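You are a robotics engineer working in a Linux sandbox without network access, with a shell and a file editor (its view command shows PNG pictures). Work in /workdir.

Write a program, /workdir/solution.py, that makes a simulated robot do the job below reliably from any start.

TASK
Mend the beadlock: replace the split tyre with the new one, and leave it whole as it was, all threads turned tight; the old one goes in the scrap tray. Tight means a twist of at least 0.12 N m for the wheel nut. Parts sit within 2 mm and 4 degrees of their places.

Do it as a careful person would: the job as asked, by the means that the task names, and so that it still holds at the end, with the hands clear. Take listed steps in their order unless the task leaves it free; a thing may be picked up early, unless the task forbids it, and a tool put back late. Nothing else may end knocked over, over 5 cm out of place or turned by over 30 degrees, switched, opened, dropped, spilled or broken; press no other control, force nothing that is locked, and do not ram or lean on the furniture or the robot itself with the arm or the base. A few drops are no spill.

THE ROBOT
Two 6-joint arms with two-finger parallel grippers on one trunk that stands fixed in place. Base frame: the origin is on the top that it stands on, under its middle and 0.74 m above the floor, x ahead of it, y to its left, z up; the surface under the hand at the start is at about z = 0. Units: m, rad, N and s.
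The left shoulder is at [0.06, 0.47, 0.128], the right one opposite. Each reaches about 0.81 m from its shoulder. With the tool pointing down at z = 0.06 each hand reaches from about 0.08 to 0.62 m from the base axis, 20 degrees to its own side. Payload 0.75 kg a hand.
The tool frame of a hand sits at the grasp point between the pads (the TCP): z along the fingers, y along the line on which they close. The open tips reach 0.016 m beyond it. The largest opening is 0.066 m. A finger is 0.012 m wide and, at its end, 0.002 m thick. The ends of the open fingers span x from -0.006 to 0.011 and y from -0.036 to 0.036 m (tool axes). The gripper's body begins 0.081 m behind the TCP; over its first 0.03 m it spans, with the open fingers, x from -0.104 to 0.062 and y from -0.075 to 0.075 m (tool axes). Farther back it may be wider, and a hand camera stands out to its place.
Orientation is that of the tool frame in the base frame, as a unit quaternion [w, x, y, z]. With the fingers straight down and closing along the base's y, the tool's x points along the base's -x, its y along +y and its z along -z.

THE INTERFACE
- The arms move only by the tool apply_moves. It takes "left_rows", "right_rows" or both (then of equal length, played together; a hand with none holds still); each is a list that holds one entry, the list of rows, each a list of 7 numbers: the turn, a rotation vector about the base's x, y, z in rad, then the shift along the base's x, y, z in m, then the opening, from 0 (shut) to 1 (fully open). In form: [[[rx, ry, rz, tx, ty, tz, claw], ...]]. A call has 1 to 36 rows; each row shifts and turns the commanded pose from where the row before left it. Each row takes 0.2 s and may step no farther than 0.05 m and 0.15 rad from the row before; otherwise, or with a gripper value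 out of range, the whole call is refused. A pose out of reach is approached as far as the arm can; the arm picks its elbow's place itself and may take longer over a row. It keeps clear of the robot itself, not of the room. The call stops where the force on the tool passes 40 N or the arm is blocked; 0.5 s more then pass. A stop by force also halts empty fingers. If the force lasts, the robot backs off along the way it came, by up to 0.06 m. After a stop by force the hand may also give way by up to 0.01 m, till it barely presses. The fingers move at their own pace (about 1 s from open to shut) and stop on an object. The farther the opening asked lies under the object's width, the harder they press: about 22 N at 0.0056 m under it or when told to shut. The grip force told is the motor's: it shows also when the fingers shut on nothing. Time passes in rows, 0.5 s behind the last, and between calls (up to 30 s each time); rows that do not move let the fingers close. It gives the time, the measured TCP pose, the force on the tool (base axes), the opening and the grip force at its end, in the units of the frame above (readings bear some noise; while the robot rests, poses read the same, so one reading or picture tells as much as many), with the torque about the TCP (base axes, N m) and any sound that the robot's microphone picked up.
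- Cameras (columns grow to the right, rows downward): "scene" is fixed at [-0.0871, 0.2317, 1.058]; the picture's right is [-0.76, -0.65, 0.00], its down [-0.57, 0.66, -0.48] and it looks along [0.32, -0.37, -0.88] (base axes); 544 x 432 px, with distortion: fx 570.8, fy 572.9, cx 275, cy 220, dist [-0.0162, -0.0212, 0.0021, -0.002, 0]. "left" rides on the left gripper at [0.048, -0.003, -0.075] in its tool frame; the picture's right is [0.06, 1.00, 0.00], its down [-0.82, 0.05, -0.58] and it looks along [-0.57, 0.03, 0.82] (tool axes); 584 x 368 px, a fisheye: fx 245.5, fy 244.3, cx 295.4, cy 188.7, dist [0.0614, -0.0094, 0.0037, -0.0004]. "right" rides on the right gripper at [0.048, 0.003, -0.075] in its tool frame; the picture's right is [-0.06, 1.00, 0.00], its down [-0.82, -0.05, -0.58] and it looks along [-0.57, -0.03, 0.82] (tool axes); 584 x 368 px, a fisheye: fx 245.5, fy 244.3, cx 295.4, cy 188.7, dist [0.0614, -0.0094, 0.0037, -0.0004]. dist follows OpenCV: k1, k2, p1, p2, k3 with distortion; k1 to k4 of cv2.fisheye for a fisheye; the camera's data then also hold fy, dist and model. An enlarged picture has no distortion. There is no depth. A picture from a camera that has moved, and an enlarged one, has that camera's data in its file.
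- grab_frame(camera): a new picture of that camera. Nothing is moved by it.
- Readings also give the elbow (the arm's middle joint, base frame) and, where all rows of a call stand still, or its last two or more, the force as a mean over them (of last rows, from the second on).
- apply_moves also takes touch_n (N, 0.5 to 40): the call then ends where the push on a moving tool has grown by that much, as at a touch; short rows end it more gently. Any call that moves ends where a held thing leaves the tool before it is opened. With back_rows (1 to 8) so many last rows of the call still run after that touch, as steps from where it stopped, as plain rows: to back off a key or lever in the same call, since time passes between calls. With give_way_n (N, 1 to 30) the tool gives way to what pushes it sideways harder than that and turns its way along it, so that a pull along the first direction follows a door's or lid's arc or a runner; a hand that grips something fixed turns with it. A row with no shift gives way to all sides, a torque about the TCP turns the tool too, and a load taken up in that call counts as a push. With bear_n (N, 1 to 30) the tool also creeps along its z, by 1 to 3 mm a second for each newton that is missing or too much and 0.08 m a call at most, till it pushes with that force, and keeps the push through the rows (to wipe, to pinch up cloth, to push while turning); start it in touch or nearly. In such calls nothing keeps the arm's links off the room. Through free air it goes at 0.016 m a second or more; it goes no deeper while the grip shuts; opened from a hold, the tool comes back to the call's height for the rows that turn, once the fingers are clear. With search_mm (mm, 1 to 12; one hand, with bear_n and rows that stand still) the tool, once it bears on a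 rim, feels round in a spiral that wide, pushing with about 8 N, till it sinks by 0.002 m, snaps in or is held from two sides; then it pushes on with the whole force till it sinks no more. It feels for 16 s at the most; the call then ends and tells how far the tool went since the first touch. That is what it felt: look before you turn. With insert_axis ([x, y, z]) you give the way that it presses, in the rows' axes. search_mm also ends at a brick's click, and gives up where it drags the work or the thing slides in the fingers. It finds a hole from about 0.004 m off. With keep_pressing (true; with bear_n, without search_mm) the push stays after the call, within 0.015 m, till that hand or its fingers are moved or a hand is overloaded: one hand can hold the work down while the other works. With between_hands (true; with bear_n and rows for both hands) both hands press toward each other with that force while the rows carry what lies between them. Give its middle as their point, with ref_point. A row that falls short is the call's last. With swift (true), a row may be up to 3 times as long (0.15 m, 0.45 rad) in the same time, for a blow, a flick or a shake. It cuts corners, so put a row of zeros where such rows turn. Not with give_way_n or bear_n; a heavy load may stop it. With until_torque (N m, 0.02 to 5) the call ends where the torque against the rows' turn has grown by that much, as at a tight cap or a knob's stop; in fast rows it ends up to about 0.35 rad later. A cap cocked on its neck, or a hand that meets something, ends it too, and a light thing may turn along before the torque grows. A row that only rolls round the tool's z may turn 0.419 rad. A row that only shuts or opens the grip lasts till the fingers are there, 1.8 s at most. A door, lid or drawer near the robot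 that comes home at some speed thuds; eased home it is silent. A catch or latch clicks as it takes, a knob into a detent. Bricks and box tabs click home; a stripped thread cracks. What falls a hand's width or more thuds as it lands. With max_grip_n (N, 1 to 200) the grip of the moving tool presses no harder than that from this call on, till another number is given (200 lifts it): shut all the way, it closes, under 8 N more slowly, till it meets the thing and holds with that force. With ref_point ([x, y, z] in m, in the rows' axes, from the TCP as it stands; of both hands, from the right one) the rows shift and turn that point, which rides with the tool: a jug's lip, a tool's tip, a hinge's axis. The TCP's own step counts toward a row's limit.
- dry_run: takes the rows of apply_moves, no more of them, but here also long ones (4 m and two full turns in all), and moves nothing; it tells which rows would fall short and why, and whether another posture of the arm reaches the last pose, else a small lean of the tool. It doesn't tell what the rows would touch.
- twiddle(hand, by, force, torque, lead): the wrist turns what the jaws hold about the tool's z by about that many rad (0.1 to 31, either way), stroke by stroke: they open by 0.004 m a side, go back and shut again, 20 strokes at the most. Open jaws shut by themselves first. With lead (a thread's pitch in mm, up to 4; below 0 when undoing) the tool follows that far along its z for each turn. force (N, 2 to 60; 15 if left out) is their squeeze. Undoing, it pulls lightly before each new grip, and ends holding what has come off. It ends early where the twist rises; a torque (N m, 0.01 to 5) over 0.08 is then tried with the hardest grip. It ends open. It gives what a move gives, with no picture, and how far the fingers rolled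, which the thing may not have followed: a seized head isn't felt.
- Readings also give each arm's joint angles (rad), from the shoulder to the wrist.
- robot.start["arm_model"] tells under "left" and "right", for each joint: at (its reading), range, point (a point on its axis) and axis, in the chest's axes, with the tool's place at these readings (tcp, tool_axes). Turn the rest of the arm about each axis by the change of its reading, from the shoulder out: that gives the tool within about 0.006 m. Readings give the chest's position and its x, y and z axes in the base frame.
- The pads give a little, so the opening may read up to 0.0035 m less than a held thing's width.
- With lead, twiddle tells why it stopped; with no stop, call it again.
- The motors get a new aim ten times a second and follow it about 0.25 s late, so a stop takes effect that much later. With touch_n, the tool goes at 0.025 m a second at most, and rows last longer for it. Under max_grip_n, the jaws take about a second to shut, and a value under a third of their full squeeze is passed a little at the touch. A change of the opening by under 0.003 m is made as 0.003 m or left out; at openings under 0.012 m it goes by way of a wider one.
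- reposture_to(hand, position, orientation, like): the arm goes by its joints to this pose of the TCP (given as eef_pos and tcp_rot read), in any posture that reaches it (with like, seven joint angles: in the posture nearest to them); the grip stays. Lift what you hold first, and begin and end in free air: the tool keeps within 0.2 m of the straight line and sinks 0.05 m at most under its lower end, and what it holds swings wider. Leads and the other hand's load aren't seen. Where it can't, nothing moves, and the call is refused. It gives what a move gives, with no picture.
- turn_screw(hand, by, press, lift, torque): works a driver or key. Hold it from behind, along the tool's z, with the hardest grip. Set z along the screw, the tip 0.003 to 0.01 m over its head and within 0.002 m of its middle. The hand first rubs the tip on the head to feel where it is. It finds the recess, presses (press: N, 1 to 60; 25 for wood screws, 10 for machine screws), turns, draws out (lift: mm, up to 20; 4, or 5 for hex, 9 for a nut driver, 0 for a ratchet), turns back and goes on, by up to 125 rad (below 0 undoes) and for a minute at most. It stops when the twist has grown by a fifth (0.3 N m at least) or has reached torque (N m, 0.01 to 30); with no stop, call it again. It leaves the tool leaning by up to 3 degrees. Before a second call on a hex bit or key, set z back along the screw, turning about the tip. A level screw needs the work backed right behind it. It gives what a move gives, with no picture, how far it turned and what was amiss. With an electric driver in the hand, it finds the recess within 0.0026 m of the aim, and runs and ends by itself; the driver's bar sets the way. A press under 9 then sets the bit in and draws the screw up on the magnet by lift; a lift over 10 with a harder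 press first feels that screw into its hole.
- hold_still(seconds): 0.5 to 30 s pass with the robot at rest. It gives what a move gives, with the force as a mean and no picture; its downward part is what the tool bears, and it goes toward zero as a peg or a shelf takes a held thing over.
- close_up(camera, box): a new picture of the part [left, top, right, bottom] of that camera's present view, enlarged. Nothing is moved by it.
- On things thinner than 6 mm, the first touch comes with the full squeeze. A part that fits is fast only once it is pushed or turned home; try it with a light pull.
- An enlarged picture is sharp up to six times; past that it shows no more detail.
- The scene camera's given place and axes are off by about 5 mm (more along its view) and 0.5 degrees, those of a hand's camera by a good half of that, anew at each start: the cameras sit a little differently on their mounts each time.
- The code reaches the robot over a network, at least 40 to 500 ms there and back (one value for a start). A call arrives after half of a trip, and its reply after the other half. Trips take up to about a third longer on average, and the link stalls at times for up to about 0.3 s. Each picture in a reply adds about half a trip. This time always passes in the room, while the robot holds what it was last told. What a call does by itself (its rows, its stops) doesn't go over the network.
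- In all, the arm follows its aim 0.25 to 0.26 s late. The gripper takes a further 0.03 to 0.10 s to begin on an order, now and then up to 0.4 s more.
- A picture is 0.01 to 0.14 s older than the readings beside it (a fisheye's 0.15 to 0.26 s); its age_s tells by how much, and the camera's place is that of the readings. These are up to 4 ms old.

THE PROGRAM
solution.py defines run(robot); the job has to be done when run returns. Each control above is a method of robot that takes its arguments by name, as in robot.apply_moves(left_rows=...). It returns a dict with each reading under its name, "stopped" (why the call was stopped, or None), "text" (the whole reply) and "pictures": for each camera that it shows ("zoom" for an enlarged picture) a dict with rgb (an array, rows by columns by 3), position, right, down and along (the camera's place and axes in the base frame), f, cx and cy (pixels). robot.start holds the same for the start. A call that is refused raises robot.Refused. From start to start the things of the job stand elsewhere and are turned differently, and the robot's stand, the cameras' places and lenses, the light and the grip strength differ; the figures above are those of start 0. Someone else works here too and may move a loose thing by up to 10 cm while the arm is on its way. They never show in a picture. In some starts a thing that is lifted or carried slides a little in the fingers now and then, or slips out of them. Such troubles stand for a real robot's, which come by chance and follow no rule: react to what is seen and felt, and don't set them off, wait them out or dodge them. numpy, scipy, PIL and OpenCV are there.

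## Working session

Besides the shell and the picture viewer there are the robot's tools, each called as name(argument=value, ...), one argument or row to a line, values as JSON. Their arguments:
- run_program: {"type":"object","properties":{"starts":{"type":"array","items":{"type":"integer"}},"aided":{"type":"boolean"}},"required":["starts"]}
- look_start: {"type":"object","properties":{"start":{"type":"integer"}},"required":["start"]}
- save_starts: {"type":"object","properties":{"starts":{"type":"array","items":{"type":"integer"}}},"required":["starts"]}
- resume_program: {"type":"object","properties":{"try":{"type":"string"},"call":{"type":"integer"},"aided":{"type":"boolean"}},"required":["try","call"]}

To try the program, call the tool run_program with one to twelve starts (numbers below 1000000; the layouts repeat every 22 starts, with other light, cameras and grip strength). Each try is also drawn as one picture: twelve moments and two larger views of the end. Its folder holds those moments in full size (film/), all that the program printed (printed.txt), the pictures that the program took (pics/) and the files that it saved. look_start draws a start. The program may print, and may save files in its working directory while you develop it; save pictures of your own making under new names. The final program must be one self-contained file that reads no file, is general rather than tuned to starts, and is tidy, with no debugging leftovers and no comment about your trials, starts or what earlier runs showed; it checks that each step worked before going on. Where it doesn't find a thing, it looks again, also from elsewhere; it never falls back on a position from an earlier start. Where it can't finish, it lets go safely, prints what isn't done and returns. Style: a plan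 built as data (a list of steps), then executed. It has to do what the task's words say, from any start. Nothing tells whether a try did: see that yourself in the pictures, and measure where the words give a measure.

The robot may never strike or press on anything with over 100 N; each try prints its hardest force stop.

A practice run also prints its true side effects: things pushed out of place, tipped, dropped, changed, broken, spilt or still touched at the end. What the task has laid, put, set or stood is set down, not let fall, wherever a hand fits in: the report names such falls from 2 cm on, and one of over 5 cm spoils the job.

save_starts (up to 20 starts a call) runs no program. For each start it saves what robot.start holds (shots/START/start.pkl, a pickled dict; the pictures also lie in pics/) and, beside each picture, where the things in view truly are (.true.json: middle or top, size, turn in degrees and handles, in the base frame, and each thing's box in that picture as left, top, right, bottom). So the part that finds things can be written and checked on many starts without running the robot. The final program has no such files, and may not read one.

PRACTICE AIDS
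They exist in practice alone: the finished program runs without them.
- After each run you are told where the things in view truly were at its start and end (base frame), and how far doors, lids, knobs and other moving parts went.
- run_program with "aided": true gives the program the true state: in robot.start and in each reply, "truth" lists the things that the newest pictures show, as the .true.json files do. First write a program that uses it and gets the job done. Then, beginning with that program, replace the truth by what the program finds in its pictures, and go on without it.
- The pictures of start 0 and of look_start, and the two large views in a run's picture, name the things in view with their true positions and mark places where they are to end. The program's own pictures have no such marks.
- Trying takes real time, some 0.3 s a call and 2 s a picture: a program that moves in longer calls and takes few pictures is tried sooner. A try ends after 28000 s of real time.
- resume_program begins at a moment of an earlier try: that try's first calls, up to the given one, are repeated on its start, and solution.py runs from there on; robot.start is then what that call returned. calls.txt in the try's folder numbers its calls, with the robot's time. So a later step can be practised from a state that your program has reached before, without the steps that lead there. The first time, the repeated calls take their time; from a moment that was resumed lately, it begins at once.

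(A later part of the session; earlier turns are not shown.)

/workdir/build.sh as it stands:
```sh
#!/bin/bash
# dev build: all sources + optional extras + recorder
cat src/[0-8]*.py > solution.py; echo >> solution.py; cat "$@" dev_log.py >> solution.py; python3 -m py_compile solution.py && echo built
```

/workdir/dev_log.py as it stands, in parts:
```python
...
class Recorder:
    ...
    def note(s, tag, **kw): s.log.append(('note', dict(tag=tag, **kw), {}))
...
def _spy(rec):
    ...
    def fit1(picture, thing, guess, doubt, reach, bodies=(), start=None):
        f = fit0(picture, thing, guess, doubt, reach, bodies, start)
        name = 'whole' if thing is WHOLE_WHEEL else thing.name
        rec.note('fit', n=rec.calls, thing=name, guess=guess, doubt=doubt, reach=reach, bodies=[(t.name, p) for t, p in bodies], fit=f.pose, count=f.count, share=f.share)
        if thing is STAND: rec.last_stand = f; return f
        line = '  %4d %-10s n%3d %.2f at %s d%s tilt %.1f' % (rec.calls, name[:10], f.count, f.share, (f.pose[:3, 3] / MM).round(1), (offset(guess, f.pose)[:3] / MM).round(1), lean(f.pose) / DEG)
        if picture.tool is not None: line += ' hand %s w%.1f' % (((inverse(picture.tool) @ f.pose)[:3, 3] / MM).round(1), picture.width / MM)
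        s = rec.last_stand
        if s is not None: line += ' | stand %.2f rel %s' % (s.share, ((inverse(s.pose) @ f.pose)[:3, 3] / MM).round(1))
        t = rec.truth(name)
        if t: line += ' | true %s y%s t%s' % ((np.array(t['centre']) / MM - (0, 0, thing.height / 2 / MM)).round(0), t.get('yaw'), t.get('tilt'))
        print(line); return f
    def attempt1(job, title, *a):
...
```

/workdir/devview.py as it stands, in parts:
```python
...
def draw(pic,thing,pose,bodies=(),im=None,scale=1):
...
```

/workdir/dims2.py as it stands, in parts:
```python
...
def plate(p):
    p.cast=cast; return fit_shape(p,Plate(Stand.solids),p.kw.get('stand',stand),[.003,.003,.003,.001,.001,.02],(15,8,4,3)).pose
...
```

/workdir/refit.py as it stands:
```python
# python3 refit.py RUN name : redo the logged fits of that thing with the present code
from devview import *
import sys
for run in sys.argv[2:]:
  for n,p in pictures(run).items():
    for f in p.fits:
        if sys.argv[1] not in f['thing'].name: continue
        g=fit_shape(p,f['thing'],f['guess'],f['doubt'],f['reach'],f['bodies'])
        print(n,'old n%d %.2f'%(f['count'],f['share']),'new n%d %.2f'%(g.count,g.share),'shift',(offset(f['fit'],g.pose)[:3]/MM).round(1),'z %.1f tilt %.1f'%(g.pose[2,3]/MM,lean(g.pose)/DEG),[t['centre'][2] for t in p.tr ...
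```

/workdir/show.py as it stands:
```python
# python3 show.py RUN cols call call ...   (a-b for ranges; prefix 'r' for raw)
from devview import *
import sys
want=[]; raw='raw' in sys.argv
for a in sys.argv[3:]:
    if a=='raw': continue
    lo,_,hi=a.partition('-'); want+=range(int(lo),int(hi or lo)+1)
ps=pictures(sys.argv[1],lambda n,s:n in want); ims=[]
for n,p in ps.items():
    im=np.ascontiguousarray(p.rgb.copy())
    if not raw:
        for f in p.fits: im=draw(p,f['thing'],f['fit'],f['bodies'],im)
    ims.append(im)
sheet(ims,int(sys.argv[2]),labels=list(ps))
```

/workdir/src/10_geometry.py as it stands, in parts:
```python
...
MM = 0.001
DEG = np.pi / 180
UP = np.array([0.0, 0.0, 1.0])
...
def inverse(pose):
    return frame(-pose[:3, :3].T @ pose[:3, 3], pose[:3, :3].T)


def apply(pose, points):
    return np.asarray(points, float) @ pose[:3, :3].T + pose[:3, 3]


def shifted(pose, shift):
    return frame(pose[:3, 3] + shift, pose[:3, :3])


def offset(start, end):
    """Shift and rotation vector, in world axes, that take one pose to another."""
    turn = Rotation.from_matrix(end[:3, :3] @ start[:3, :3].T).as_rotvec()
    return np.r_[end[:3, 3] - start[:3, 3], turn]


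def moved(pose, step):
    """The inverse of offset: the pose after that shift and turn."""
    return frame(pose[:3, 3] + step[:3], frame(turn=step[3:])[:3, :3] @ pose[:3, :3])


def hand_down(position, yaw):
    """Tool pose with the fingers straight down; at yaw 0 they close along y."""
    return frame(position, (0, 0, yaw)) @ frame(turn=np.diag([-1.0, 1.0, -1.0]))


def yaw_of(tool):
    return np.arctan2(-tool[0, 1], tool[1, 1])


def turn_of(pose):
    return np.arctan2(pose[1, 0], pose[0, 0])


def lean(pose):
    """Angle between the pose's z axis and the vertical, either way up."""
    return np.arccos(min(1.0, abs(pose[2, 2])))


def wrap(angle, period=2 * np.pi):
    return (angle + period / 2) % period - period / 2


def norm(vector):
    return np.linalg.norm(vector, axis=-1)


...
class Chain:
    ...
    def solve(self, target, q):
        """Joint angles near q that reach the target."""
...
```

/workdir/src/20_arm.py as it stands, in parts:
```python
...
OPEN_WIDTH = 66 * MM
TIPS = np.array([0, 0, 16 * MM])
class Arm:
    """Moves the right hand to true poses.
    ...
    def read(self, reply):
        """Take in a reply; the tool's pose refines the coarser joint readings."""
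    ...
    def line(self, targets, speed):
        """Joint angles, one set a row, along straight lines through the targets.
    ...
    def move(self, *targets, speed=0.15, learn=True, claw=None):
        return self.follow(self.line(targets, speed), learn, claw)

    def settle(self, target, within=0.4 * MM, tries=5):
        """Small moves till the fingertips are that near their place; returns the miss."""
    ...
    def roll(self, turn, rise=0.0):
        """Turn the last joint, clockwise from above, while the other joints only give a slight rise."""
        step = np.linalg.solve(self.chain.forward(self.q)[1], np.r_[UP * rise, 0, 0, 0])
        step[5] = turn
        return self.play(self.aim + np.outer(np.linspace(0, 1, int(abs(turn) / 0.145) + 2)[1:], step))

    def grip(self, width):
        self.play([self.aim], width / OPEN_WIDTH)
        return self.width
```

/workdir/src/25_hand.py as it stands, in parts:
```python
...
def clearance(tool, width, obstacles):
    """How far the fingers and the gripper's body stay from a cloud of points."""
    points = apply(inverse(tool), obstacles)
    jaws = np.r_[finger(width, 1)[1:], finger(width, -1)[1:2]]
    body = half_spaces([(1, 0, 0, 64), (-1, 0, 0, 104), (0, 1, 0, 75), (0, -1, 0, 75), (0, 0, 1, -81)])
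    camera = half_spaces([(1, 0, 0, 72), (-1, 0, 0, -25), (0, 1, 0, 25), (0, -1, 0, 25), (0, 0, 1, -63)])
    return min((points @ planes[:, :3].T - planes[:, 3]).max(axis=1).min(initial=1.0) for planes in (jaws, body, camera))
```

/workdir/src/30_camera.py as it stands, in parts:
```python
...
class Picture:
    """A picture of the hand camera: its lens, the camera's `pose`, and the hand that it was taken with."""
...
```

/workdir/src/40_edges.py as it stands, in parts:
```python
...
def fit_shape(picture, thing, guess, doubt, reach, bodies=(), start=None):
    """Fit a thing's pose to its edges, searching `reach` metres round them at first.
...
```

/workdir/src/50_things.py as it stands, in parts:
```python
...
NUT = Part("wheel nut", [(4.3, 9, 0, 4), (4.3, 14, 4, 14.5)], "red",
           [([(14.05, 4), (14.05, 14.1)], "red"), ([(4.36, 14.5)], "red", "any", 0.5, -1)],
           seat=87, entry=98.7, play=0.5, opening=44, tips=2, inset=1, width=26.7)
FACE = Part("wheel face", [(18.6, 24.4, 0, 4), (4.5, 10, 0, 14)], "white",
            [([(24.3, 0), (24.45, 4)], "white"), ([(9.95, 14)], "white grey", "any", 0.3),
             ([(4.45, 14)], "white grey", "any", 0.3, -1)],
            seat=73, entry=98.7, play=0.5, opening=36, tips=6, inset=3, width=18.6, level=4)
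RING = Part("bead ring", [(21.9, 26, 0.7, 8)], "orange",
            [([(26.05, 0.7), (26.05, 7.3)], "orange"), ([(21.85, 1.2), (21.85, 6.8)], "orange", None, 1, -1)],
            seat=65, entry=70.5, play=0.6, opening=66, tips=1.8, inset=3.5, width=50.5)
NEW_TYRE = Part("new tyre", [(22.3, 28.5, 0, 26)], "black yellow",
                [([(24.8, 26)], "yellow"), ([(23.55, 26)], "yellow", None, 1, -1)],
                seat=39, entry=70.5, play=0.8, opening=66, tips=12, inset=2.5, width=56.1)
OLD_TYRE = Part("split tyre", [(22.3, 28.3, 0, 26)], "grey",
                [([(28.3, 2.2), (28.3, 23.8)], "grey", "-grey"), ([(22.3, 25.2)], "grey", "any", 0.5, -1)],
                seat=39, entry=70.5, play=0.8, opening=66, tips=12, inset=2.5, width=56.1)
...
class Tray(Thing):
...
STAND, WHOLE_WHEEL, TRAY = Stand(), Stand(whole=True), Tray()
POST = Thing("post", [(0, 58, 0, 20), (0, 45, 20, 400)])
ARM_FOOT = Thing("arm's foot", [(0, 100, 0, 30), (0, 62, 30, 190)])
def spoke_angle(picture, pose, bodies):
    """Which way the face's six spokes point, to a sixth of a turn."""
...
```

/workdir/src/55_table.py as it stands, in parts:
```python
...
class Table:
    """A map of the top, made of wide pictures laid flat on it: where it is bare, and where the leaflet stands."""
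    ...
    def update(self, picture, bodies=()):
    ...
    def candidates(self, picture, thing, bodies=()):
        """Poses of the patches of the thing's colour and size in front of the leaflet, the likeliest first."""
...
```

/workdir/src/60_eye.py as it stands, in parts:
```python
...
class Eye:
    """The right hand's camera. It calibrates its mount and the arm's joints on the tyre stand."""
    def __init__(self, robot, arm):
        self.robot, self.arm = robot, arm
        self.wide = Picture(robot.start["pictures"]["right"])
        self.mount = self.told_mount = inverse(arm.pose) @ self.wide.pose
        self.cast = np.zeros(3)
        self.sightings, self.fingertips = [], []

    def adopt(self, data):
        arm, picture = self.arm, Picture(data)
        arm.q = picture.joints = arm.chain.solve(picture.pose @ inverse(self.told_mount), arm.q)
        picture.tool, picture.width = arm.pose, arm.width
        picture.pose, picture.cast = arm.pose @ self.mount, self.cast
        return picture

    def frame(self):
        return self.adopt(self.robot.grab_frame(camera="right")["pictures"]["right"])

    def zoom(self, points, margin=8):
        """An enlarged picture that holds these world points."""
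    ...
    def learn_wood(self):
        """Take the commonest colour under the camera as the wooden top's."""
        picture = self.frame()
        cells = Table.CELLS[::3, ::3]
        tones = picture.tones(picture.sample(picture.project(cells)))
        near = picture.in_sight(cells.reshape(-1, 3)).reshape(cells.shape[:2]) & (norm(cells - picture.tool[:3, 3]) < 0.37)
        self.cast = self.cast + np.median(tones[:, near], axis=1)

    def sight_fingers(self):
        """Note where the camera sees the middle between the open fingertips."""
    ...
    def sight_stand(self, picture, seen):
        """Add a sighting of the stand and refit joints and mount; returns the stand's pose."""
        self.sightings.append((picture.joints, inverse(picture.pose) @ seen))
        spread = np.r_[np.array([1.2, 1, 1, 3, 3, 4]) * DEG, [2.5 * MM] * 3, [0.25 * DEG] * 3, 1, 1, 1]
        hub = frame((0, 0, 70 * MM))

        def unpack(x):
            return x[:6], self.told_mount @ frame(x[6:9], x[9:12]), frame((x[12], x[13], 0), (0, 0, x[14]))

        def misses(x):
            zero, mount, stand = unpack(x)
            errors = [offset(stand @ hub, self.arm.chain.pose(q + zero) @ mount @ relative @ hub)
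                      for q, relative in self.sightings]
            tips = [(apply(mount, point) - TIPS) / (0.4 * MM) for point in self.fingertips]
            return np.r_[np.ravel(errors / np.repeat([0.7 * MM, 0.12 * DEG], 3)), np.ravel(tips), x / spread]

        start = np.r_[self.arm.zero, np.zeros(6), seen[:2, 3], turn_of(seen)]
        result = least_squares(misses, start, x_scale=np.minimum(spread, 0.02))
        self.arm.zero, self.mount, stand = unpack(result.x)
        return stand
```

View /workdir/tmp/a.png

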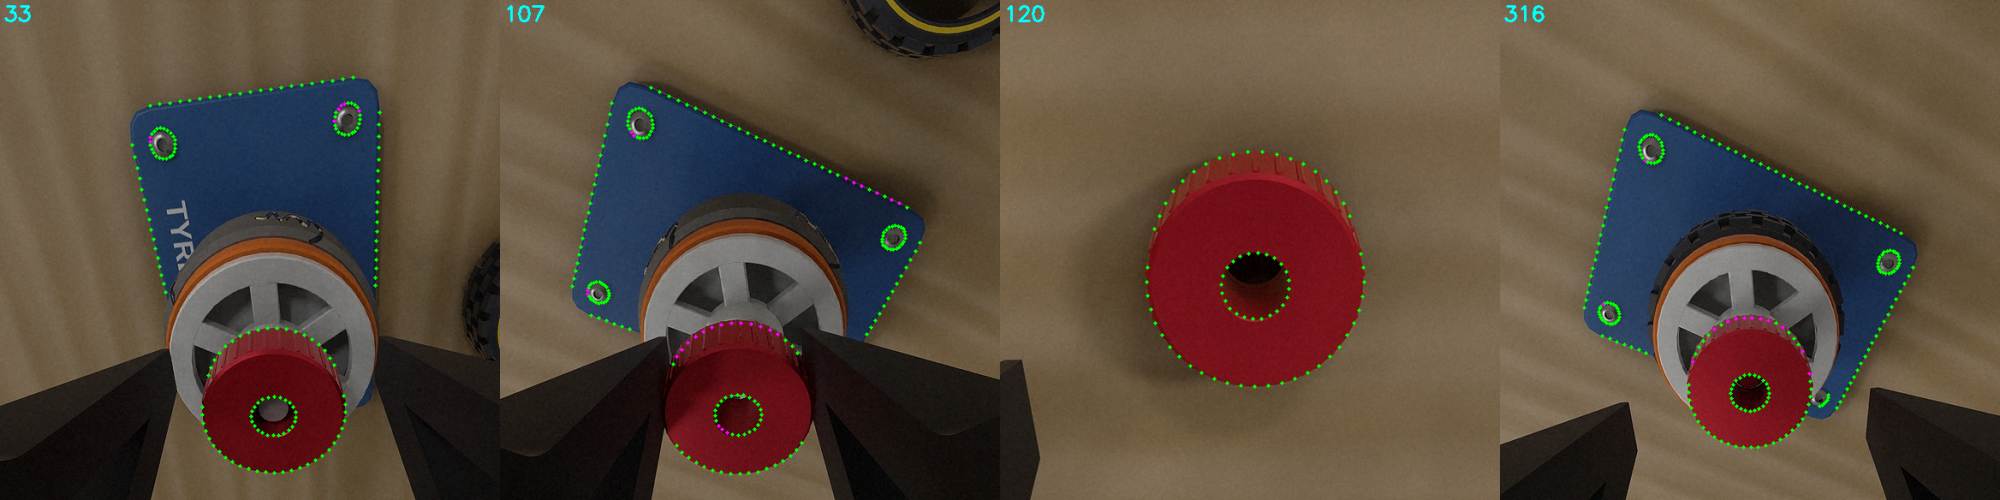

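```bash
cd /workdir && python3 - <<'E'
p='/workdir/src/60_eye.py'; s=open(p).read()
s=s.replace('''        self.cast = np.zeros(3)
        self.sightings''','''        self.zero, self.cast = np.zeros(6), np.zeros(3)
        self.sightings''')
s=s.replace('''        arm, picture = self.arm, Picture(data)
''','''        arm, picture = self.arm, Picture(data)
        arm.zero = self.zero
''')
s=s.replace('''        start = np.r_[self.arm.zero, np.zeros(6), seen[:2, 3], turn_of(seen)]
        result = least_squares(misses, start, x_scale=np.minimum(spread, 0.02))
        self.arm.zero, self.mount, stand = unpack(result.x)
        return stand
''','''        start = np.r_[self.zero, np.zeros(6), seen[:2, 3], turn_of(seen)]
        self.zero, self.mount, stand = unpack(least_squares(misses, start, x_scale=np.minimum(spread, 0.02)).x)
        self.arm.zero = self.zero
        return stand

    def take_fix(self, picture, stand, bodies):
        """Correct the hand's pose, till the next picture, by where this one shows the stand's plate."""
        fit = fit_shape(picture, STAND, stand, (1, 1, 1, 0.08, 0.08, 0.3), 4 * MM, bodies)
        if fit:
            picture.tool = stand @ inverse(fit.pose) @ picture.tool
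            picture.pose = picture.tool @ self.mount
            self.arm.zero = self.arm.chain.solve(picture.tool, self.arm.q + self.zero) - self.arm.q
''')
open(p,'w').write(s)
E
cat > src/70_job.py <<'E'


# ---------------------------------------------------------------- the job

HOVER, TRAVEL, OVER_LEAFLET, VANTAGE = 0.075, 0.145, 0.21, 0.30
VANTAGE_POINTS = [(0.13, -0.24, 0), (0.28, -0.2, 0), (0.22, -0.38, 0), (0.22, -0.05, 0),
                  (0.28, -0.3, 1.6), (0.28, -0.1, -1.4), (0.28, -0.24, 3.0)]
CALIBRATION_VIEWS = [((0, 0, 0.2), 0), ((0, 0, 0.16), -1.4), ((-0.05, 0.06, 0.16), 0), ((-0.05, -0.06, 0.16), 0),
                     ((0, 0, 0.16), 1.4), ((0, 0, 0.15), 3.0), ((0, 0, 0.14), 0)]
PRESS = 2.5 * MM
PITCH, WRIST_END = 1.25 * MM, 2.6
TIGHT, WANTED_TWIST = 0.12, 0.18

# How far a thing may be from where it is expected: mm along and degrees about x, y and z; and mm to search.
LYING = (6, 6, 3, 1, 1, 5), 12 * MM
IN_HAND = (3, 1, 3, 1, 4, 1), 7 * MM
UPRIGHT = (1.5, 1.5, 4, 0.5, 0.5, 1), 6 * MM


class Setback(Exception):
    """A step has gone wrong in a way that another go may mend."""


def require(condition, trouble):
    if not condition:
        raise Setback(trouble)


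class Job:
    """The steps of the work, and what is known of the things: their `places`, and the `held` part's `grasp`."""

    def __init__(self, robot):
        self.arm = Arm(robot)
        self.eye = Eye(robot, self.arm)
        self.table = Table()
        self.shoulder = self.arm.chain.points[0] * (1, 1, 0)
        self.places = {POST: frame(), ARM_FOOT: frame(self.shoulder)}
        self.picture = self.held = self.grasp = None
        self.spokes_found = self.spokes_held = None

    # ------------------------------------------------------------ where things are

    def pose_of(self, thing):
        return self.arm.pose @ self.grasp if thing is self.held else self.places[thing]

    def spot_of(self, thing):
        return self.pose_of(thing)[:3, 3]

    def on_axis(self, height):
        return self.spot_of(STAND) + UP * height

    def off_axis(self, spot):
        return norm((spot - self.spot_of(STAND))[:2])

    def mounted(self, thing):
        return self.off_axis(self.spot_of(thing)) < 3 * MM

    def seated(self, part):
        return norm(self.spot_of(part) - self.on_axis(part.seat)) < 2.2 * MM and lean(self.pose_of(part)) < 3 * DEG

    def bodies(self, besides=None):
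        """The things that may hide others, with their poses."""
        return [(thing, self.pose_of(thing)) for thing in self.places if thing not in (besides, POST, ARM_FOOT)]

    # ------------------------------------------------------------ moving

    def go(self, *targets, **options):
        stopped = self.arm.move(*targets, **options)
        require(not stopped, stopped)

    def rise(self, height, speed=0.06):
        here = self.arm.pose
        if here[2, 3] < height - 2 * MM:
            self.go(shifted(here, UP * (height - here[2, 3])), speed=speed)

    def travel(self, target):
        """Up, across and down, over the stand and clear of the leaflet."""
        here = self.arm.pose
        step = offset(here, target)
        if norm(step[:2]) < 8 * MM and norm(step[3:]) < 0.2:
            return self.go(target)
        level, leaflet = max(TRAVEL, here[2, 3], target[2, 3]), self.table.leaflet()
        across = [moved(shifted(here, UP * (level - here[2, 3])), step * share * (1, 1, 0, 1, 1, 1))
                  for share in np.linspace(0, 1, 7)]
        if min(clearance(pose, OPEN_WIDTH, leaflet) for pose in across) < 10 * MM:
            level = max(level, OVER_LEAFLET)
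        return self.go(*(shifted(pose, UP * (level - pose[2, 3])) for pose in (here, target)), target)

    def bearing(self, spot):
        """The arm's direction to a spot; the last joint then stands at this less the hand's yaw."""
        return np.arctan2(*(spot - self.shoulder)[1::-1])

    def heading(self, spot, part):
        """The yaw, nearest to straight ahead, at which the hand has room to take the part there; and that room."""
        clouds = [apply(pose, thing.cloud()) for thing, pose in self.places.items() if thing is not part]
        cloud = np.concatenate(clouds + [self.table.leaflet()])
        cloud = cloud[norm(cloud[:, :2] - spot[:2]) > 32 * MM]
        yaws = [yaw for yaw in np.arange(-11, 13) * 15 * DEG if abs(wrap(self.bearing(spot) - yaw)) < 2.8]
        rooms = [clearance(hand_down(spot + TIPS + UP * part.tips, yaw), part.opening, cloud) for yaw in yaws]
        return max(zip(yaws, rooms), key=lambda entry: min(entry[1], 18 * MM) - 2 * MM * abs(entry[0]))

    def hover_level(self, spot):
        return TRAVEL if self.off_axis(spot) < 75 * MM else HOVER

    def bringing(self, spot, yaw):
        """The hand's pose that stands the held part on the spot."""
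        tool = frame(spot, (0, 0, yaw)) @ inverse(self.grasp)
        if lean(tool) < 2 * DEG:
            tool = hand_down((0, 0, 0), yaw)
        return shifted(tool, spot - apply(tool, self.grasp[:3, 3]))

    # ------------------------------------------------------------ looking

    def see(self, thing, doubt, reach):
        """Fit a thing about its known pose in an enlarged picture; keeps the pose if it fits, and tells so."""
        over_stand = self.off_axis(self.spot_of(thing)) < 30 * MM
        shown = [thing, STAND] if over_stand else [thing]
        self.picture = self.eye.zoom(np.concatenate([apply(self.pose_of(t), t.cloud()) for t in shown]), 8 + 1500 * reach)
        if over_stand:
            self.eye.take_fix(self.picture, self.places[STAND], self.bodies(STAND))
        fit = fit_shape(self.picture, thing, self.pose_of(thing), doubt, reach, self.bodies(thing))
        if fit:
            self.places[thing] = fit.pose
            if thing is self.held:
                self.grasp = inverse(self.arm.pose) @ fit.pose
        return bool(fit)

    def map_table(self):
        """A wide picture, put into the table's map; and the bodies that hide the table in it."""
        picture = self.eye.frame()
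        bodies = [(WHOLE_WHEEL if thing is STAND else thing, pose) for thing, pose in self.bodies()
                  if thing in (STAND, self.held)]
        self.table.update(picture, bodies)
        return picture, bodies

    def search(self, thing, near=None):
        """Go from one vantage point to the next, and yield every likely pose of the thing."""
        points = VANTAGE_POINTS
        if near is not None:
            points = sorted(points, key=lambda point: norm(near[:2, 3] - point[:2]) + abs(point[2]))
        for x, y, yaw in points:
            self.travel(hand_down((x, y, VANTAGE), yaw))
            picture, bodies = self.map_table()
            yield from self.table.candidates(picture, thing, bodies)

    def locate(self, thing):
        """Hover over the thing and measure it: at its last place, or wherever it has got to."""
        last = self.places.get(thing)
        for guess in chain([] if last is None else [last], self.search(thing, last)):
            spot = guess[:3, 3]
            yaw, room = self.heading(spot, self.held or thing)
            if room > 2 * MM or thing is TRAY:
                self.places[thing] = frame(spot, (0, 0, turn_of(guess)))
                self.travel(hand_down((*spot[:2], TRAVEL if thing is TRAY else self.hover_level(spot)), yaw))
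                if self.see(thing, *(UPRIGHT if self.mounted(thing) else LYING)):
                    return yaw
            self.places.pop(thing, None)
        raise Setback(f"the {thing.name} isn't to be seen")

    def check_hold(self):
        """See how the held part lies in the fingers."""
        require(self.arm.width > self.held.width - 5 * MM, f"the {self.held.name} has slipped out")
        require(self.see(self.held, *IN_HAND), f"the {self.held.name} isn't in the fingers as it was taken")

    # ------------------------------------------------------------ handling

    def shut_on(self, part):
        require(abs(self.arm.grip(0) - part.width) < 2.5 * MM, f"the fingers missed the {part.name}")

    def take_up(self, part):
        """Count the part between the shut fingers as held, and lift it."""
        tool, spot = self.arm.pose, self.spot_of(part)
        self.held, self.grasp = part, inverse(tool) @ frame(spot, (0, 0, yaw_of(tool)))
        self.grasp[1, 3] = 0
        self.rise(self.hover_level(spot), speed=0.04)

    def gripping(self, part, yaw):
        """The hand's pose for taking the part."""
        spot = self.on_axis(part.seat) if self.seated(part) else self.spot_of(part)
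        return hand_down(spot + TIPS + UP * part.tips, yaw) @ frame((-part.inset, 0, 0))

    def fetch(self, part):
        """Take the part from wherever it lies, and lift it."""
        if self.held is not part:
            self.arm.grip(part.opening)
            yaw = self.locate(part)
            if part is NUT and self.mounted(NUT):
                return self.unscrew()
            if part is FACE:
                spokes = spoke_angle(self.picture, self.places[FACE], self.bodies(FACE))
                self.spokes_found = spokes if self.spokes_found is None else self.spokes_found
                self.spokes_held = spokes - yaw
            target = self.gripping(part, yaw)
            self.go(shifted(target, UP * (self.arm.pose[2, 3] - target[2, 3])), shifted(target, UP * MM), speed=0.06)
            for _ in range(3):
                self.arm.settle(self.gripping(part, yaw), 0.6 * MM, 3)
                require(self.see(part, *UPRIGHT), f"the {part.name} isn't between the fingers")
                if norm(offset(self.arm.pose, self.gripping(part, yaw))[:3]) < 1.1 * MM:
                    break
            self.shut_on(part)
            self.take_up(part)
        return self.check_hold()

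    def let_go(self, spot):
        """Open the fingers round the part that now stands on the spot, and draw them up and off it."""
        part, self.held = self.held, None
        self.places[part] = frame(spot)
        self.arm.grip(part.opening)
        self.rise(self.hover_level(spot))

    def set_down(self, spot, yaw):
        self.check_hold()
        self.go(self.bringing(spot + UP * 8 * MM, yaw), speed=0.06)
        self.go(self.bringing(spot - UP * PRESS, yaw), speed=0.02, learn=False)
        self.let_go(spot)

    def free_spots(self):
        """Bare spots of the table within easy reach, the roomy ones near the stand first."""
        cells, room = Table.CELLS, self.table.room()
        for thing, pose in self.places.items():
            if thing is not self.held:
                room = np.minimum(room, norm((cells - pose[:3, 3])[..., :2]) - thing.radius)
        reach = norm(cells - self.shoulder)
        cost = norm(cells - self.spot_of(STAND)) + 4 * np.maximum(65 * MM - room, 0) + np.maximum(0.25 - reach, 0)
        good = ((room > 42 * MM) & (reach > 0.17) & (reach < 0.52))[::5, ::5]
        return cells[::5, ::5][good][np.argsort(cost[::5, ::5][good])]

    def park(self):
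        """Stand the held part on a bare spot of the table."""
        for _ in range(4):
            roomy = ((spot, *self.heading(spot, self.held)) for spot in self.free_spots()[:80])
            spot = next((spot for spot, yaw, room in roomy if yaw == 0 and room > 15 * MM), None)
            require(spot is not None, "no bare spot on the table")
            self.travel(hand_down((*spot[:2], HOVER), 0))
            self.map_table()
            if self.table.room()[tuple(np.round((spot - Table.CELLS[0, 0])[1::-1] / Table.CELL).astype(int))] > 36 * MM:
                return self.set_down(spot, 0)
        raise Setback("no spot on the table stays bare")

    # ------------------------------------------------------------ the nut's thread

    def nut_height(self):
        require(self.see(NUT, *UPRIGHT) and self.off_axis(self.spot_of(NUT)) < 5 * MM, "the nut isn't on the stud")
        return self.spot_of(NUT)[2]

    def take_nut(self, wrist):
        """Wind the open hand back to that wrist angle and grip the nut on the stud; returns the nut's height."""
        arm = self.arm
        arm.grip(NUT.opening)
        require(not arm.roll(wrist - arm.aim[5]), "the hand met something")
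        for _ in range(3):
            height = self.nut_height()
            tips = height + (-2 * MM if height < NUT.seat + 3 * MM else NUT.tips)
            target = hand_down(self.on_axis(tips) + TIPS, yaw_of(arm.pose))
            if norm(offset(arm.pose, target)[:3]) < 10 * MM:
                break
            self.go(target, speed=0.05)
        arm.settle(target, 0.5 * MM, 4)
        self.shut_on(NUT)
        return height

    def turn_nut(self, turn):
        """Turn the gripped nut along its thread; returns the twist that the wrist reads."""
        stopped = self.arm.roll(turn, -turn / (2 * np.pi) * PITCH)
        require(not stopped, stopped)
        return self.arm.reply["right_ft_torque"][2]

    def over_nut(self, wrist):
        spot = self.on_axis(TRAVEL)
        self.travel(hand_down(spot, self.bearing(spot) - wrist))

    # ------------------------------------------------------------ the steps

    def calibrate(self):
        """Find the stand, and calibrate the arm and the camera on it."""
        self.travel(hand_down((*VANTAGE_POINTS[0][:2], VANTAGE), 0))
        self.eye.learn_wood()
        self.eye.sight_fingers()
        for stand in self.search(STAND):
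            fits = 0
            for shift, yaw in CALIBRATION_VIEWS:
                self.go(hand_down(stand[:3, 3] + shift, yaw))
                if not fits:
                    self.eye.sight_fingers()
                    stand = min(self.table.candidates(self.eye.frame(), STAND) or [stand],
                                key=lambda pose: norm(pose[:3, 3] - stand[:3, 3]))
                picture = self.eye.zoom(apply(stand, WHOLE_WHEEL.cloud()), 20)
                fit = fit_shape(picture, WHOLE_WHEEL, stand, (15, 15, 15, 4, 4, 6), 15 * MM if fits < 3 else 8 * MM)
                if fit:
                    stand, fits = self.eye.sight_stand(picture, fit.pose), fits + 1
                elif not fits:
                    break
            if fits >= 5:
                self.places[STAND] = stand
                self.places.update({part: frame(self.on_axis(part.seat)) for part in (OLD_TYRE, RING, FACE, NUT)})
                return
        raise Setback("the tyre stand isn't to be seen")

    def survey(self):
        """Map the table with the calibrated camera, and note where the new tyre and the tray lie."""
        self.table = Table()
        for count, (x, y, yaw) in enumerate(VANTAGE_POINTS):
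            if count >= 4 and NEW_TYRE in self.places and TRAY in self.places:
                return
            self.travel(hand_down((x, y, VANTAGE), yaw))
            picture, bodies = self.map_table()
            for thing in (NEW_TYRE, TRAY):
                for pose in self.table.candidates(picture, thing, bodies)[:1]:
                    self.places.setdefault(thing, pose)
        require(NEW_TYRE in self.places and TRAY in self.places, "the new tyre or the tray isn't to be seen")

    def unscrew(self):
        """Turn the nut up the stud, stroke by stroke, till it comes along when the hand lifts."""
        if not self.held and NUT in self.places and self.mounted(NUT):
            self.over_nut(WRIST_END)
            for _ in range(16):
                height = self.take_nut(WRIST_END)
                self.turn_nut(-2 * WRIST_END)
                if height > NUT.seat + 5.5 * MM:
                    height = self.nut_height()
                    self.rise(self.arm.pose[2, 3] + 5 * MM, speed=0.02)
                    if self.nut_height() > height + 2.5 * MM:
                        self.take_up(NUT)
                        break
            require(self.held, "the wheel nut doesn't come off")
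        return self.fetch(NUT)

    def set_aside(self, part):
        self.fetch(part)
        self.park()
        self.locate(part)

    def scrap(self, part):
        """Stand the part in the middle of the tray."""
        self.fetch(part)
        self.locate(TRAY)
        spot = self.spot_of(TRAY) * (1, 1, 0) + UP * Tray.FLOOR
        yaw = self.heading(spot, part)[0]
        self.travel(hand_down((*spot[:2], HOVER + TRAY.height), yaw))
        self.set_down(spot, yaw)
        self.locate(part)
        inside = apply(inverse(self.places[TRAY]), self.spot_of(part))
        require((np.abs(inside[:2]) < TRAY.size / 2 - part.radius).all(), f"the {part.name} isn't in the tray")

    def start_on(self, part, yaw):
        """Line the held part up just over the drum or the stud, and lower it a little; tells if it went on."""
        over = self.on_axis(part.entry + 3 * MM)
        self.go(self.bringing(over, yaw), speed=0.04)
        for _ in range(5):
            self.arm.settle(self.bringing(over, yaw), 0.3 * MM, 3)
            self.check_hold()
            if self.off_axis(self.spot_of(part)) < part.play:
                break
        self.go(self.bringing(self.on_axis(part.entry - 4 * MM), yaw), speed=0.02, learn=False)
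        return self.see(part, *UPRIGHT) and self.spot_of(part)[2] < part.entry - 1.5 * MM

    def mount(self, part):
        """Put the part on the drum or the stud; the nut comes to rest on the thread's start."""
        self.fetch(part)
        yaw = self.heading(self.on_axis(part.seat), part)[0]
        if part is FACE:
            yaw += wrap(self.spokes_found - self.spokes_held - yaw, 60 * DEG)
        self.travel(self.bringing(self.on_axis(STAND.height + 14 * MM), yaw))
        self.check_hold()
        require(any(self.start_on(part, yaw) for _ in range(4)), f"the {part.name} doesn't go on")
        rest = self.on_axis(part.entry - 4 * MM if part is NUT else part.seat)
        self.go(self.bringing(rest - UP * PRESS, yaw), speed=0.02, learn=False)
        self.let_go(rest)
        self.locate(part)
        require(norm(self.spot_of(part) - rest) < 2.2 * MM, f"the {part.name} isn't on its seat")

    def tighten(self):
        """Run the nut down, then turn it in short steps till the twist stands well over the least asked."""
        self.over_nut(-WRIST_END)
        idle, twist, pushes = [], 0.0, 0
        for _ in range(24):
            if self.take_nut(-WRIST_END) > NUT.seat + 1.6 * MM:
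                idle += [self.turn_nut(WRIST_END / 2) for _ in range(4)]
                continue
            twists, twist = [], 0.0
            while self.arm.aim[5] < WRIST_END and twist < WANTED_TWIST and sum(t > 0.08 for t in twists) < 7:
                twists.append(self.turn_nut(0.25) - np.median(idle or [0.04]))
                twist = sum(twists[-3:]) / 3
            pushes += twist > 0.08
            if twist >= WANTED_TWIST or pushes >= 5:
                break
        self.arm.grip(NUT.opening)
        self.rise(TRAVEL)
        require(abs(self.nut_height() - NUT.seat) < 1.5 * MM, "the wheel nut isn't down on the face")
        require(twist > TIGHT + 0.015, "the wheel nut isn't tight")

    def withdraw(self):
        self.arm.grip(OPEN_WIDTH)
        self.travel(hand_down((*VANTAGE_POINTS[0][:2], VANTAGE), 0))

    def recover(self):
        """After a setback: keep what is still in the fingers, else open them; and come up."""
        if self.held and self.arm.width < self.held.width - 5 * MM:
            self.places[self.held], self.held = frame((*self.arm.pose[:2, 3], 0)), None
        if not self.held:
            self.arm.grip(min(OPEN_WIDTH, self.arm.width + 18 * MM))
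        self.arm.move(shifted(self.arm.pose, UP * max(0.0, TRAVEL - self.arm.pose[2, 3])), speed=0.05)


PLAN = [
    ("find the stand", Job.calibrate),
    ("find the new tyre and the tray", Job.survey),
    ("unscrew the wheel nut", Job.unscrew),
    ("set the nut aside", Job.set_aside, NUT),
    ("set the face aside", Job.set_aside, FACE),
    ("set the bead ring aside", Job.set_aside, RING),
    ("put the split tyre in the scrap tray", Job.scrap, OLD_TYRE),
    ("put on the new tyre", Job.mount, NEW_TYRE),
    ("put on the bead ring", Job.mount, RING),
    ("put on the face", Job.mount, FACE),
    ("put on the nut", Job.mount, NUT),
    ("turn the nut tight", Job.tighten),
]
GOES = 5


def attempt(job, title, step, *things):
    """Run a step till it has worked, a few times at the most."""
    for _ in range(GOES):
        try:
            step(job, *things)
            return True
        except Setback as trouble:
            print(f"{title}: {trouble}")
            job.recover()
    return False


def run(robot):
    job = Job(robot)
    left = list(PLAN)
    while left and attempt(job, *left[0]):
        left.pop(0)
    if job.held:
        attempt(job, "set down what is held", Job.park)
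    attempt(job, "withdraw", Job.withdraw)
    print("Not done: " + "; ".join(title for title, *_ in left) if left else "The beadlock is mended.")
E
python3 - <<'E'
p='/workdir/dev_log.py'; s=open(p).read()
s=s.replace("rec.note('fit', n=rec.calls,","rec.note('fit', n=rec.calls, pose=picture.pose, tool=picture.tool,")
s=s.replace("""line += ' | stand %.2f rel %s' % (s.share, ((inverse(s.pose) @ f.pose)[:3, 3] / MM).round(1))""","""line += ' | fix %.2f rel %s' % (s.share, ((f.pose[:3, 3] - rec.stand[:3, 3]) / MM).round(1))""")
s=s.replace("rec.last_stand = f; return f","rec.last_stand = f; rec.stand = guess; return f")
s=s.replace("print(line); return f","print('  ' + ' '.join(line.split()).replace('[ ', '[').replace(' ]', ']')); return f")
open(p,'w').write(s)
p='/workdir/show.py'; s=open(p).read()
s=s.replace("for f in p.fits: im=draw(","for f in p.fits: p.pose,p.tool=f['pose'],f['tool']; im=draw("); open(p,'w').write(s)
p='/workdir/refit.py'; s=open(p).read()
s=s.replace("        g=fit_shape(","        p.pose,p.tool=f['pose'],f['tool']; g=fit_shape("); open(p,'w').write(s)
E
./build.sh
```

```text
built
```

run_program(
  starts=[1,4,12,14,18,20],
  aided=true,
)

```text
start 1: the program ran to its end; ended at 883 s after 458 calls; force stops 0; side effects: none; picture: runs/022_start1/film.png
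truly, at the start (base frame, m): new tyre middle [0.403, -0.096, 0.013], turned 144.0 degrees; bead ring middle [0.297, -0.2, 0.069], turned -90.0 degrees; spoked wheel face middle [0.297, -0.2, 0.08], turned -90.0 degrees; wheel nut middle [0.297, -0.2, 0.094], turned -90.0 degrees; split tyre middle [0.297, -0.2, 0.052], turned -90.0 degrees; scrap tray top [0.219, -0.021, 0.004], turned -119.0 degrees; wiring chart middle [0.556, 0.43, 0.133], turned -90.0 degrees; white plug middle [0.289, 0.379, 0.005], turned -90.0 degrees; blue plug middle [0.289, 0.321, 0.006], turned -90.0 degrees; wheel leaflet middle [0.582, -0.205, 0.133], turned -90.0 degrees; blue plug middle [0.289, 0.269, 0.006], turned -90.0 degrees; blue lead middle [0.192, 0.295, 0.003]; red plug middle [0.289, 0.211, 0.006], turned -90.0 degrees; red plug middle [0.289, 0.159, 0.006], turned -90.0 degrees; red lead middle [0.192, 0.185, 0.003]
truly, at the end (base frame, m): new tyre middle [0.297, -0.2, 0.052], turned 145.0 degrees; bead ring middle [0.297, -0.199, 0.069], turned -92.0 degrees; spoked wheel face middle [0.297, -0.2, 0.08], turned -89.0 degrees; wheel nut middle [0.297, -0.2, 0.094], turned -154.0 degrees; split tyre middle [0.218, -0.02, 0.017], turned -120.0 degrees; scrap tray top [0.219, -0.021, 0.004], turned -119.0 degrees; wiring chart middle [0.556, 0.43, 0.133], turned -90.0 degrees; white plug middle [0.289, 0.379, 0.005], turned -90.0 degrees; blue plug middle [0.289, 0.321, 0.006], turned -90.0 degrees; blue plug middle [0.289, 0.269, 0.006], turned -90.0 degrees; scrap tray middle [0.219, -0.021, 0.015], turned -119.0 degrees; blue lead middle [0.192, 0.295, 0.003]; red plug middle [0.289, 0.211, 0.006], turned -90.0 degrees; red plug middle [0.289, 0.159, 0.006],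 turned -90.0 degrees; red lead middle [0.192, 0.185, 0.003]
The beadlock is mended.
cpu 16 s

start 4: the program ran to its end; ended at 876 s after 397 calls; force stops 0; side effects: none; picture: runs/022_start4/film.png
truly, at the start (base frame, m): new tyre middle [0.137, -0.279, 0.013], turned 42.0 degrees; bead ring middle [0.247, -0.35, 0.069], turned -90.0 degrees; spoked wheel face middle [0.247, -0.35, 0.08], turned -90.0 degrees; wheel nut middle [0.247, -0.35, 0.094], turned -90.0 degrees; split tyre middle [0.247, -0.35, 0.052], turned -90.0 degrees; scrap tray top [0.279, -0.128, 0.004], turned -112.0 degrees; wheel leaflet middle [0.449, -0.448, 0.133], turned -94.0 degrees; wiring chart middle [0.506, 0.28, 0.133], turned -90.0 degrees; scrap tray middle [0.279, -0.128, 0.015], turned -112.0 degrees; white plug middle [0.239, 0.229, 0.005], turned -90.0 degrees; blue plug middle [0.239, 0.171, 0.006], turned -90.0 degrees
truly, at the end (base frame, m): new tyre middle [0.247, -0.35, 0.052], turned 71.0 degrees; bead ring middle [0.247, -0.35, 0.069], turned -92.0 degrees; spoked wheel face middle [0.247, -0.35, 0.08], turned -94.0 degrees; wheel nut middle [0.247, -0.35, 0.094], turned -150.0 degrees; split tyre middle [0.279, -0.125, 0.017], turned -111.0 degrees; scrap tray top [0.279, -0.127, 0.004], turned -112.0 degrees; wiring chart middle [0.506, 0.28, 0.133], turned -90.0 degrees; scrap tray middle [0.279, -0.127, 0.015], turned -112.0 degrees; red plug middle [0.239, 0.009, 0.006], turned -90.0 degrees; red lead middle [0.142, 0.035, 0.003]; white plug middle [0.239, 0.229, 0.005], turned -90.0 degrees; red plug middle [0.239, 0.061, 0.006], turned -90.0 degrees; wheel leaflet middle [0.449, -0.448, 0.133], turned -94.0 degrees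; blue plug middle [0.239, 0.171, 0.006], turned -90.0 degrees
The beadlock is mended.
cpu 13 s

start 12: the program ran to its end; ended at 902 s after 444 calls; force stops 0; side effects: none; picture: runs/022_start12/film.png
truly, at the start (base frame, m): new tyre middle [0.229, -0.116, 0.013], turned 167.0 degrees; bead ring middle [0.247, -0.2, 0.069], turned -90.0 degrees; spoked wheel face middle [0.247, -0.2, 0.08], turned -90.0 degrees; wheel nut middle [0.247, -0.2, 0.094], turned -90.0 degrees; split tyre middle [0.247, -0.2, 0.052], turned -90.0 degrees; scrap tray top [0.166, 0.0, 0.004], turned -95.0 degrees; wiring chart middle [0.506, 0.43, 0.133], turned -90.0 degrees; wheel leaflet middle [0.432, -0.24, 0.133], turned -88.0 degrees; white plug middle [0.239, 0.379, 0.005], turned -90.0 degrees; blue plug middle [0.239, 0.321, 0.006], turned -90.0 degrees; blue plug middle [0.239, 0.269, 0.006], turned -90.0 degrees; blue lead middle [0.142, 0.295, 0.003]; red plug middle [0.239, 0.211, 0.006], turned -90.0 degrees; red plug middle [0.239, 0.159, 0.006], turned -90.0 degrees
truly, at the end (base frame, m): new tyre middle [0.248, -0.199, 0.052], turned -149.0 degrees; bead ring middle [0.248, -0.2, 0.069], turned -77.0 degrees; spoked wheel face middle [0.247, -0.2, 0.08], turned 28.0 degrees; wheel nut middle [0.247, -0.2, 0.094], turned -136.0 degrees; split tyre middle [0.165, 0.0, 0.017], turned -90.0 degrees; scrap tray top [0.166, 0.0, 0.004], turned -95.0 degrees; wiring chart middle [0.506, 0.43, 0.133], turned -90.0 degrees; white plug middle [0.239, 0.379, 0.005], turned -90.0 degrees; blue plug middle [0.239, 0.321, 0.006], turned -90.0 degrees; wheel leaflet middle [0.432, -0.24, 0.133], turned -88.0 degrees; scrap tray middle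 [0.166, 0.0, 0.015], turned -95.0 degrees; blue plug middle [0.239, 0.269, 0.006], turned -90.0 degrees; blue lead middle [0.142, 0.295, 0.003]; red plug middle [0.239, 0.211, 0.006], turned -90.0 degrees; red plug middle [0.239, 0.159, 0.006], turned -90.0 degrees
put on the nut: the wheel nut isn't between the fingers
The beadlock is mended.
cpu 15 s

start 14: the program ran to its end; ended at 844 s after 415 calls; force stops 0; side effects: none; picture: runs/022_start14/film.png
truly, at the start (base frame, m): new tyre middle [0.113, -0.281, 0.013], turned 146.0 degrees; bead ring middle [0.197, -0.3, 0.069], turned -90.0 degrees; spoked wheel face middle [0.197, -0.3, 0.08], turned -90.0 degrees; wheel nut middle [0.197, -0.3, 0.094], turned -90.0 degrees; split tyre middle [0.197, -0.3, 0.052], turned -90.0 degrees; scrap tray top [0.176, -0.11, 0.004], turned -115.0 degrees; wiring chart middle [0.456, 0.33, 0.133], turned -90.0 degrees; wheel leaflet middle [0.411, -0.161, 0.133], turned -83.0 degrees; white plug middle [0.189, 0.279, 0.005], turned -90.0 degrees; blue plug middle [0.189, 0.221, 0.006], turned -90.0 degrees; blue plug middle [0.189, 0.169, 0.006], turned -90.0 degrees; scrap tray middle [0.176, -0.11, 0.015], turned -115.0 degrees
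truly, at the end (base frame, m): new tyre middle [0.197, -0.299, 0.052], turned 145.0 degrees; bead ring middle [0.197, -0.3, 0.069], turned -74.0 degrees; spoked wheel face middle [0.198, -0.3, 0.08], turned -95.0 degrees; wheel nut middle [0.197, -0.3, 0.094], turned 164.0 degrees; split tyre middle [0.179, -0.11, 0.017], turned -83.0 degrees; scrap tray top [0.176, -0.11, 0.004], turned -115.0 degrees; wiring chart middle [0.456, 0.33, 0.133], turned -90.0 degrees; scrap tray middle [0.176, -0.11, 0.015], turned -115.0 degrees; wheel leaflet middle [0.411, -0.161, 0.133], turned -83.0 degrees; white plug middle [0.189, 0.279, 0.005], turned -90.0 degrees; blue plug middle [0.189, 0.221, 0.006], turned -90.0 degrees; red plug middle [0.189, 0.059, 0.006], turned -90.0 degrees; red lead middle [0.092, 0.085, 0.003]; blue plug middle [0.189, 0.169, 0.006], turned -90.0 degrees
The beadlock is mended.
cpu 16 s

start 18: the program ran to its end; ended at 301 s after 133 calls; force stops 0; side effects: none; picture: runs/022_start18/film.png
truly, at the start (base frame, m): new tyre middle [0.081, -0.323, 0.013], turned -30.0 degrees; bead ring middle [0.197, -0.25, 0.069], turned -90.0 degrees; spoked wheel face middle [0.197, -0.25, 0.08], turned -90.0 degrees; wheel nut middle [0.197, -0.25, 0.094], turned -90.0 degrees; split tyre middle [0.197, -0.25, 0.052], turned -90.0 degrees; scrap tray top [0.154, -0.073, 0.004], turned -90.0 degrees; wheel leaflet middle [0.417, -0.313, 0.133], turned -102.0 degrees; wiring chart middle [0.456, 0.38, 0.133], turned -90.0 degrees; white plug middle [0.189, 0.329, 0.005], turned -90.0 degrees; blue plug middle [0.189, 0.271, 0.006], turned -90.0 degrees; blue plug middle [0.189, 0.219, 0.006], turned -90.0 degrees;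 scrap tray middle [0.154, -0.073, 0.015], turned -90.0 degrees; blue lead middle [0.092, 0.245, 0.003]
truly, at the end (base frame, m): new tyre middle [0.081, -0.323, 0.013], turned -30.0 degrees; bead ring middle [0.197, -0.25, 0.069], turned -90.0 degrees; spoked wheel face middle [0.197, -0.25, 0.08], turned -90.0 degrees; wheel nut middle [0.294, -0.294, 0.008], turned -87.0 degrees; split tyre middle [0.197, -0.25, 0.052], turned -90.0 degrees; scrap tray top [0.154, -0.073, 0.004], turned -90.0 degrees; wiring chart middle [0.456, 0.38, 0.133], turned -90.0 degrees; scrap tray middle [0.154, -0.073, 0.015], turned -90.0 degrees; wheel leaflet middle [0.417, -0.313, 0.133], turned -102.0 degrees; white plug middle [0.189, 0.329, 0.005], turned -90.0 degrees; blue plug middle [0.189, 0.271, 0.006], turned -90.0 degrees; blue plug middle [0.189, 0.219, 0.006], turned -90.0 degrees; blue lead middle [0.092, 0.245, 0.003]
set the nut aside: no bare spot on the table
set the nut aside: no bare spot on the table
set the nut aside: no bare spot on the table
set the nut aside: no bare spot on the table
set the nut aside: no bare spot on the table
set down what is held: no bare spot on the table
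set down what is held: no bare spot on the table
set down what is held: no bare spot on the table
set down what is held: no bare spot on the table
set down what is held: no bare spot on the table
Not done: set the nut aside; set the face aside; set the bead ring aside; put the split tyre in the scrap tray; put on the new tyre; put on the bead ring; put o
cpu 18 s

start 20: the program ran to its end; ended at 315 s after 127 calls; force stops 0; side effects: none; picture: runs/022_start20/film.png
truly, at the start (base frame, m): new tyre middle [0.151, -0.351, 0.013], turned -137.0 degrees; bead ring middle [0.197, -0.25, 0.069], turned -90.0 degrees; spoked wheel face middle [0.197, -0.25, 0.08], turned -90.0 degrees; wheel nut middle [0.197, -0.25, 0.094], turned -90.0 degrees; split tyre middle [0.197, -0.25, 0.052], turned -90.0 degrees; scrap tray top [0.133, -0.11, 0.004], turned -65.0 degrees; wiring chart middle [0.456, 0.38, 0.133], turned -90.0 degrees; wheel leaflet middle [0.442, -0.254, 0.133], turned -101.0 degrees; white plug middle [0.189, 0.329, 0.005], turned -90.0 degrees; blue plug middle [0.189, 0.271, 0.006], turned -90.0 degrees; scrap tray middle [0.133, -0.11, 0.015], turned -65.0 degrees; blue plug middle [0.189, 0.219, 0.006], turned -90.0 degrees
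truly, at the end (base frame, m): new tyre middle [0.151, -0.351, 0.013], turned -137.0 degrees; bead ring middle [0.197, -0.25, 0.069], turned -90.0 degrees; spoked wheel face middle [0.197, -0.25, 0.08], turned -89.0 degrees; wheel nut middle [0.218, -0.15, 0.008], turned -113.0 degrees; split tyre middle [0.197, -0.25, 0.052], turned -90.0 degrees; scrap tray top [0.133, -0.11, 0.004], turned -65.0 degrees; wiring chart middle [0.456, 0.38, 0.133], turned -90.0 degrees; scrap tray middle [0.133, -0.11, 0.015], turned -65.0 degrees; wheel leaflet middle [0.442, -0.254, 0.133], turned -101.0 degrees; white plug middle [0.189, 0.329, 0.005], turned -90.0 degrees; blue plug middle [0.189, 0.271, 0.006], turned -90.0 degrees; blue plug middle [0.189, 0.219, 0.006], turned -90.0 degrees
set the nut aside: no bare spot on the table
set the nut aside: no bare spot on the table
set the nut aside: no bare spot on the table
set the nut aside: no bare spot on the table
set the nut aside: no bare spot on the table
set down what is held: no bare spot on the table
set down what is held: no bare spot on the table
set down what is held: no bare spot on the table
set down what is held: no bare spot on the table
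set down what is held: no bare spot on the table
Not done: set the nut aside; set the face aside; set the bead ring aside; put the split tyre in the scrap tray; put on the new tyre; put on the bead ring; put o
cpu 18 s
```

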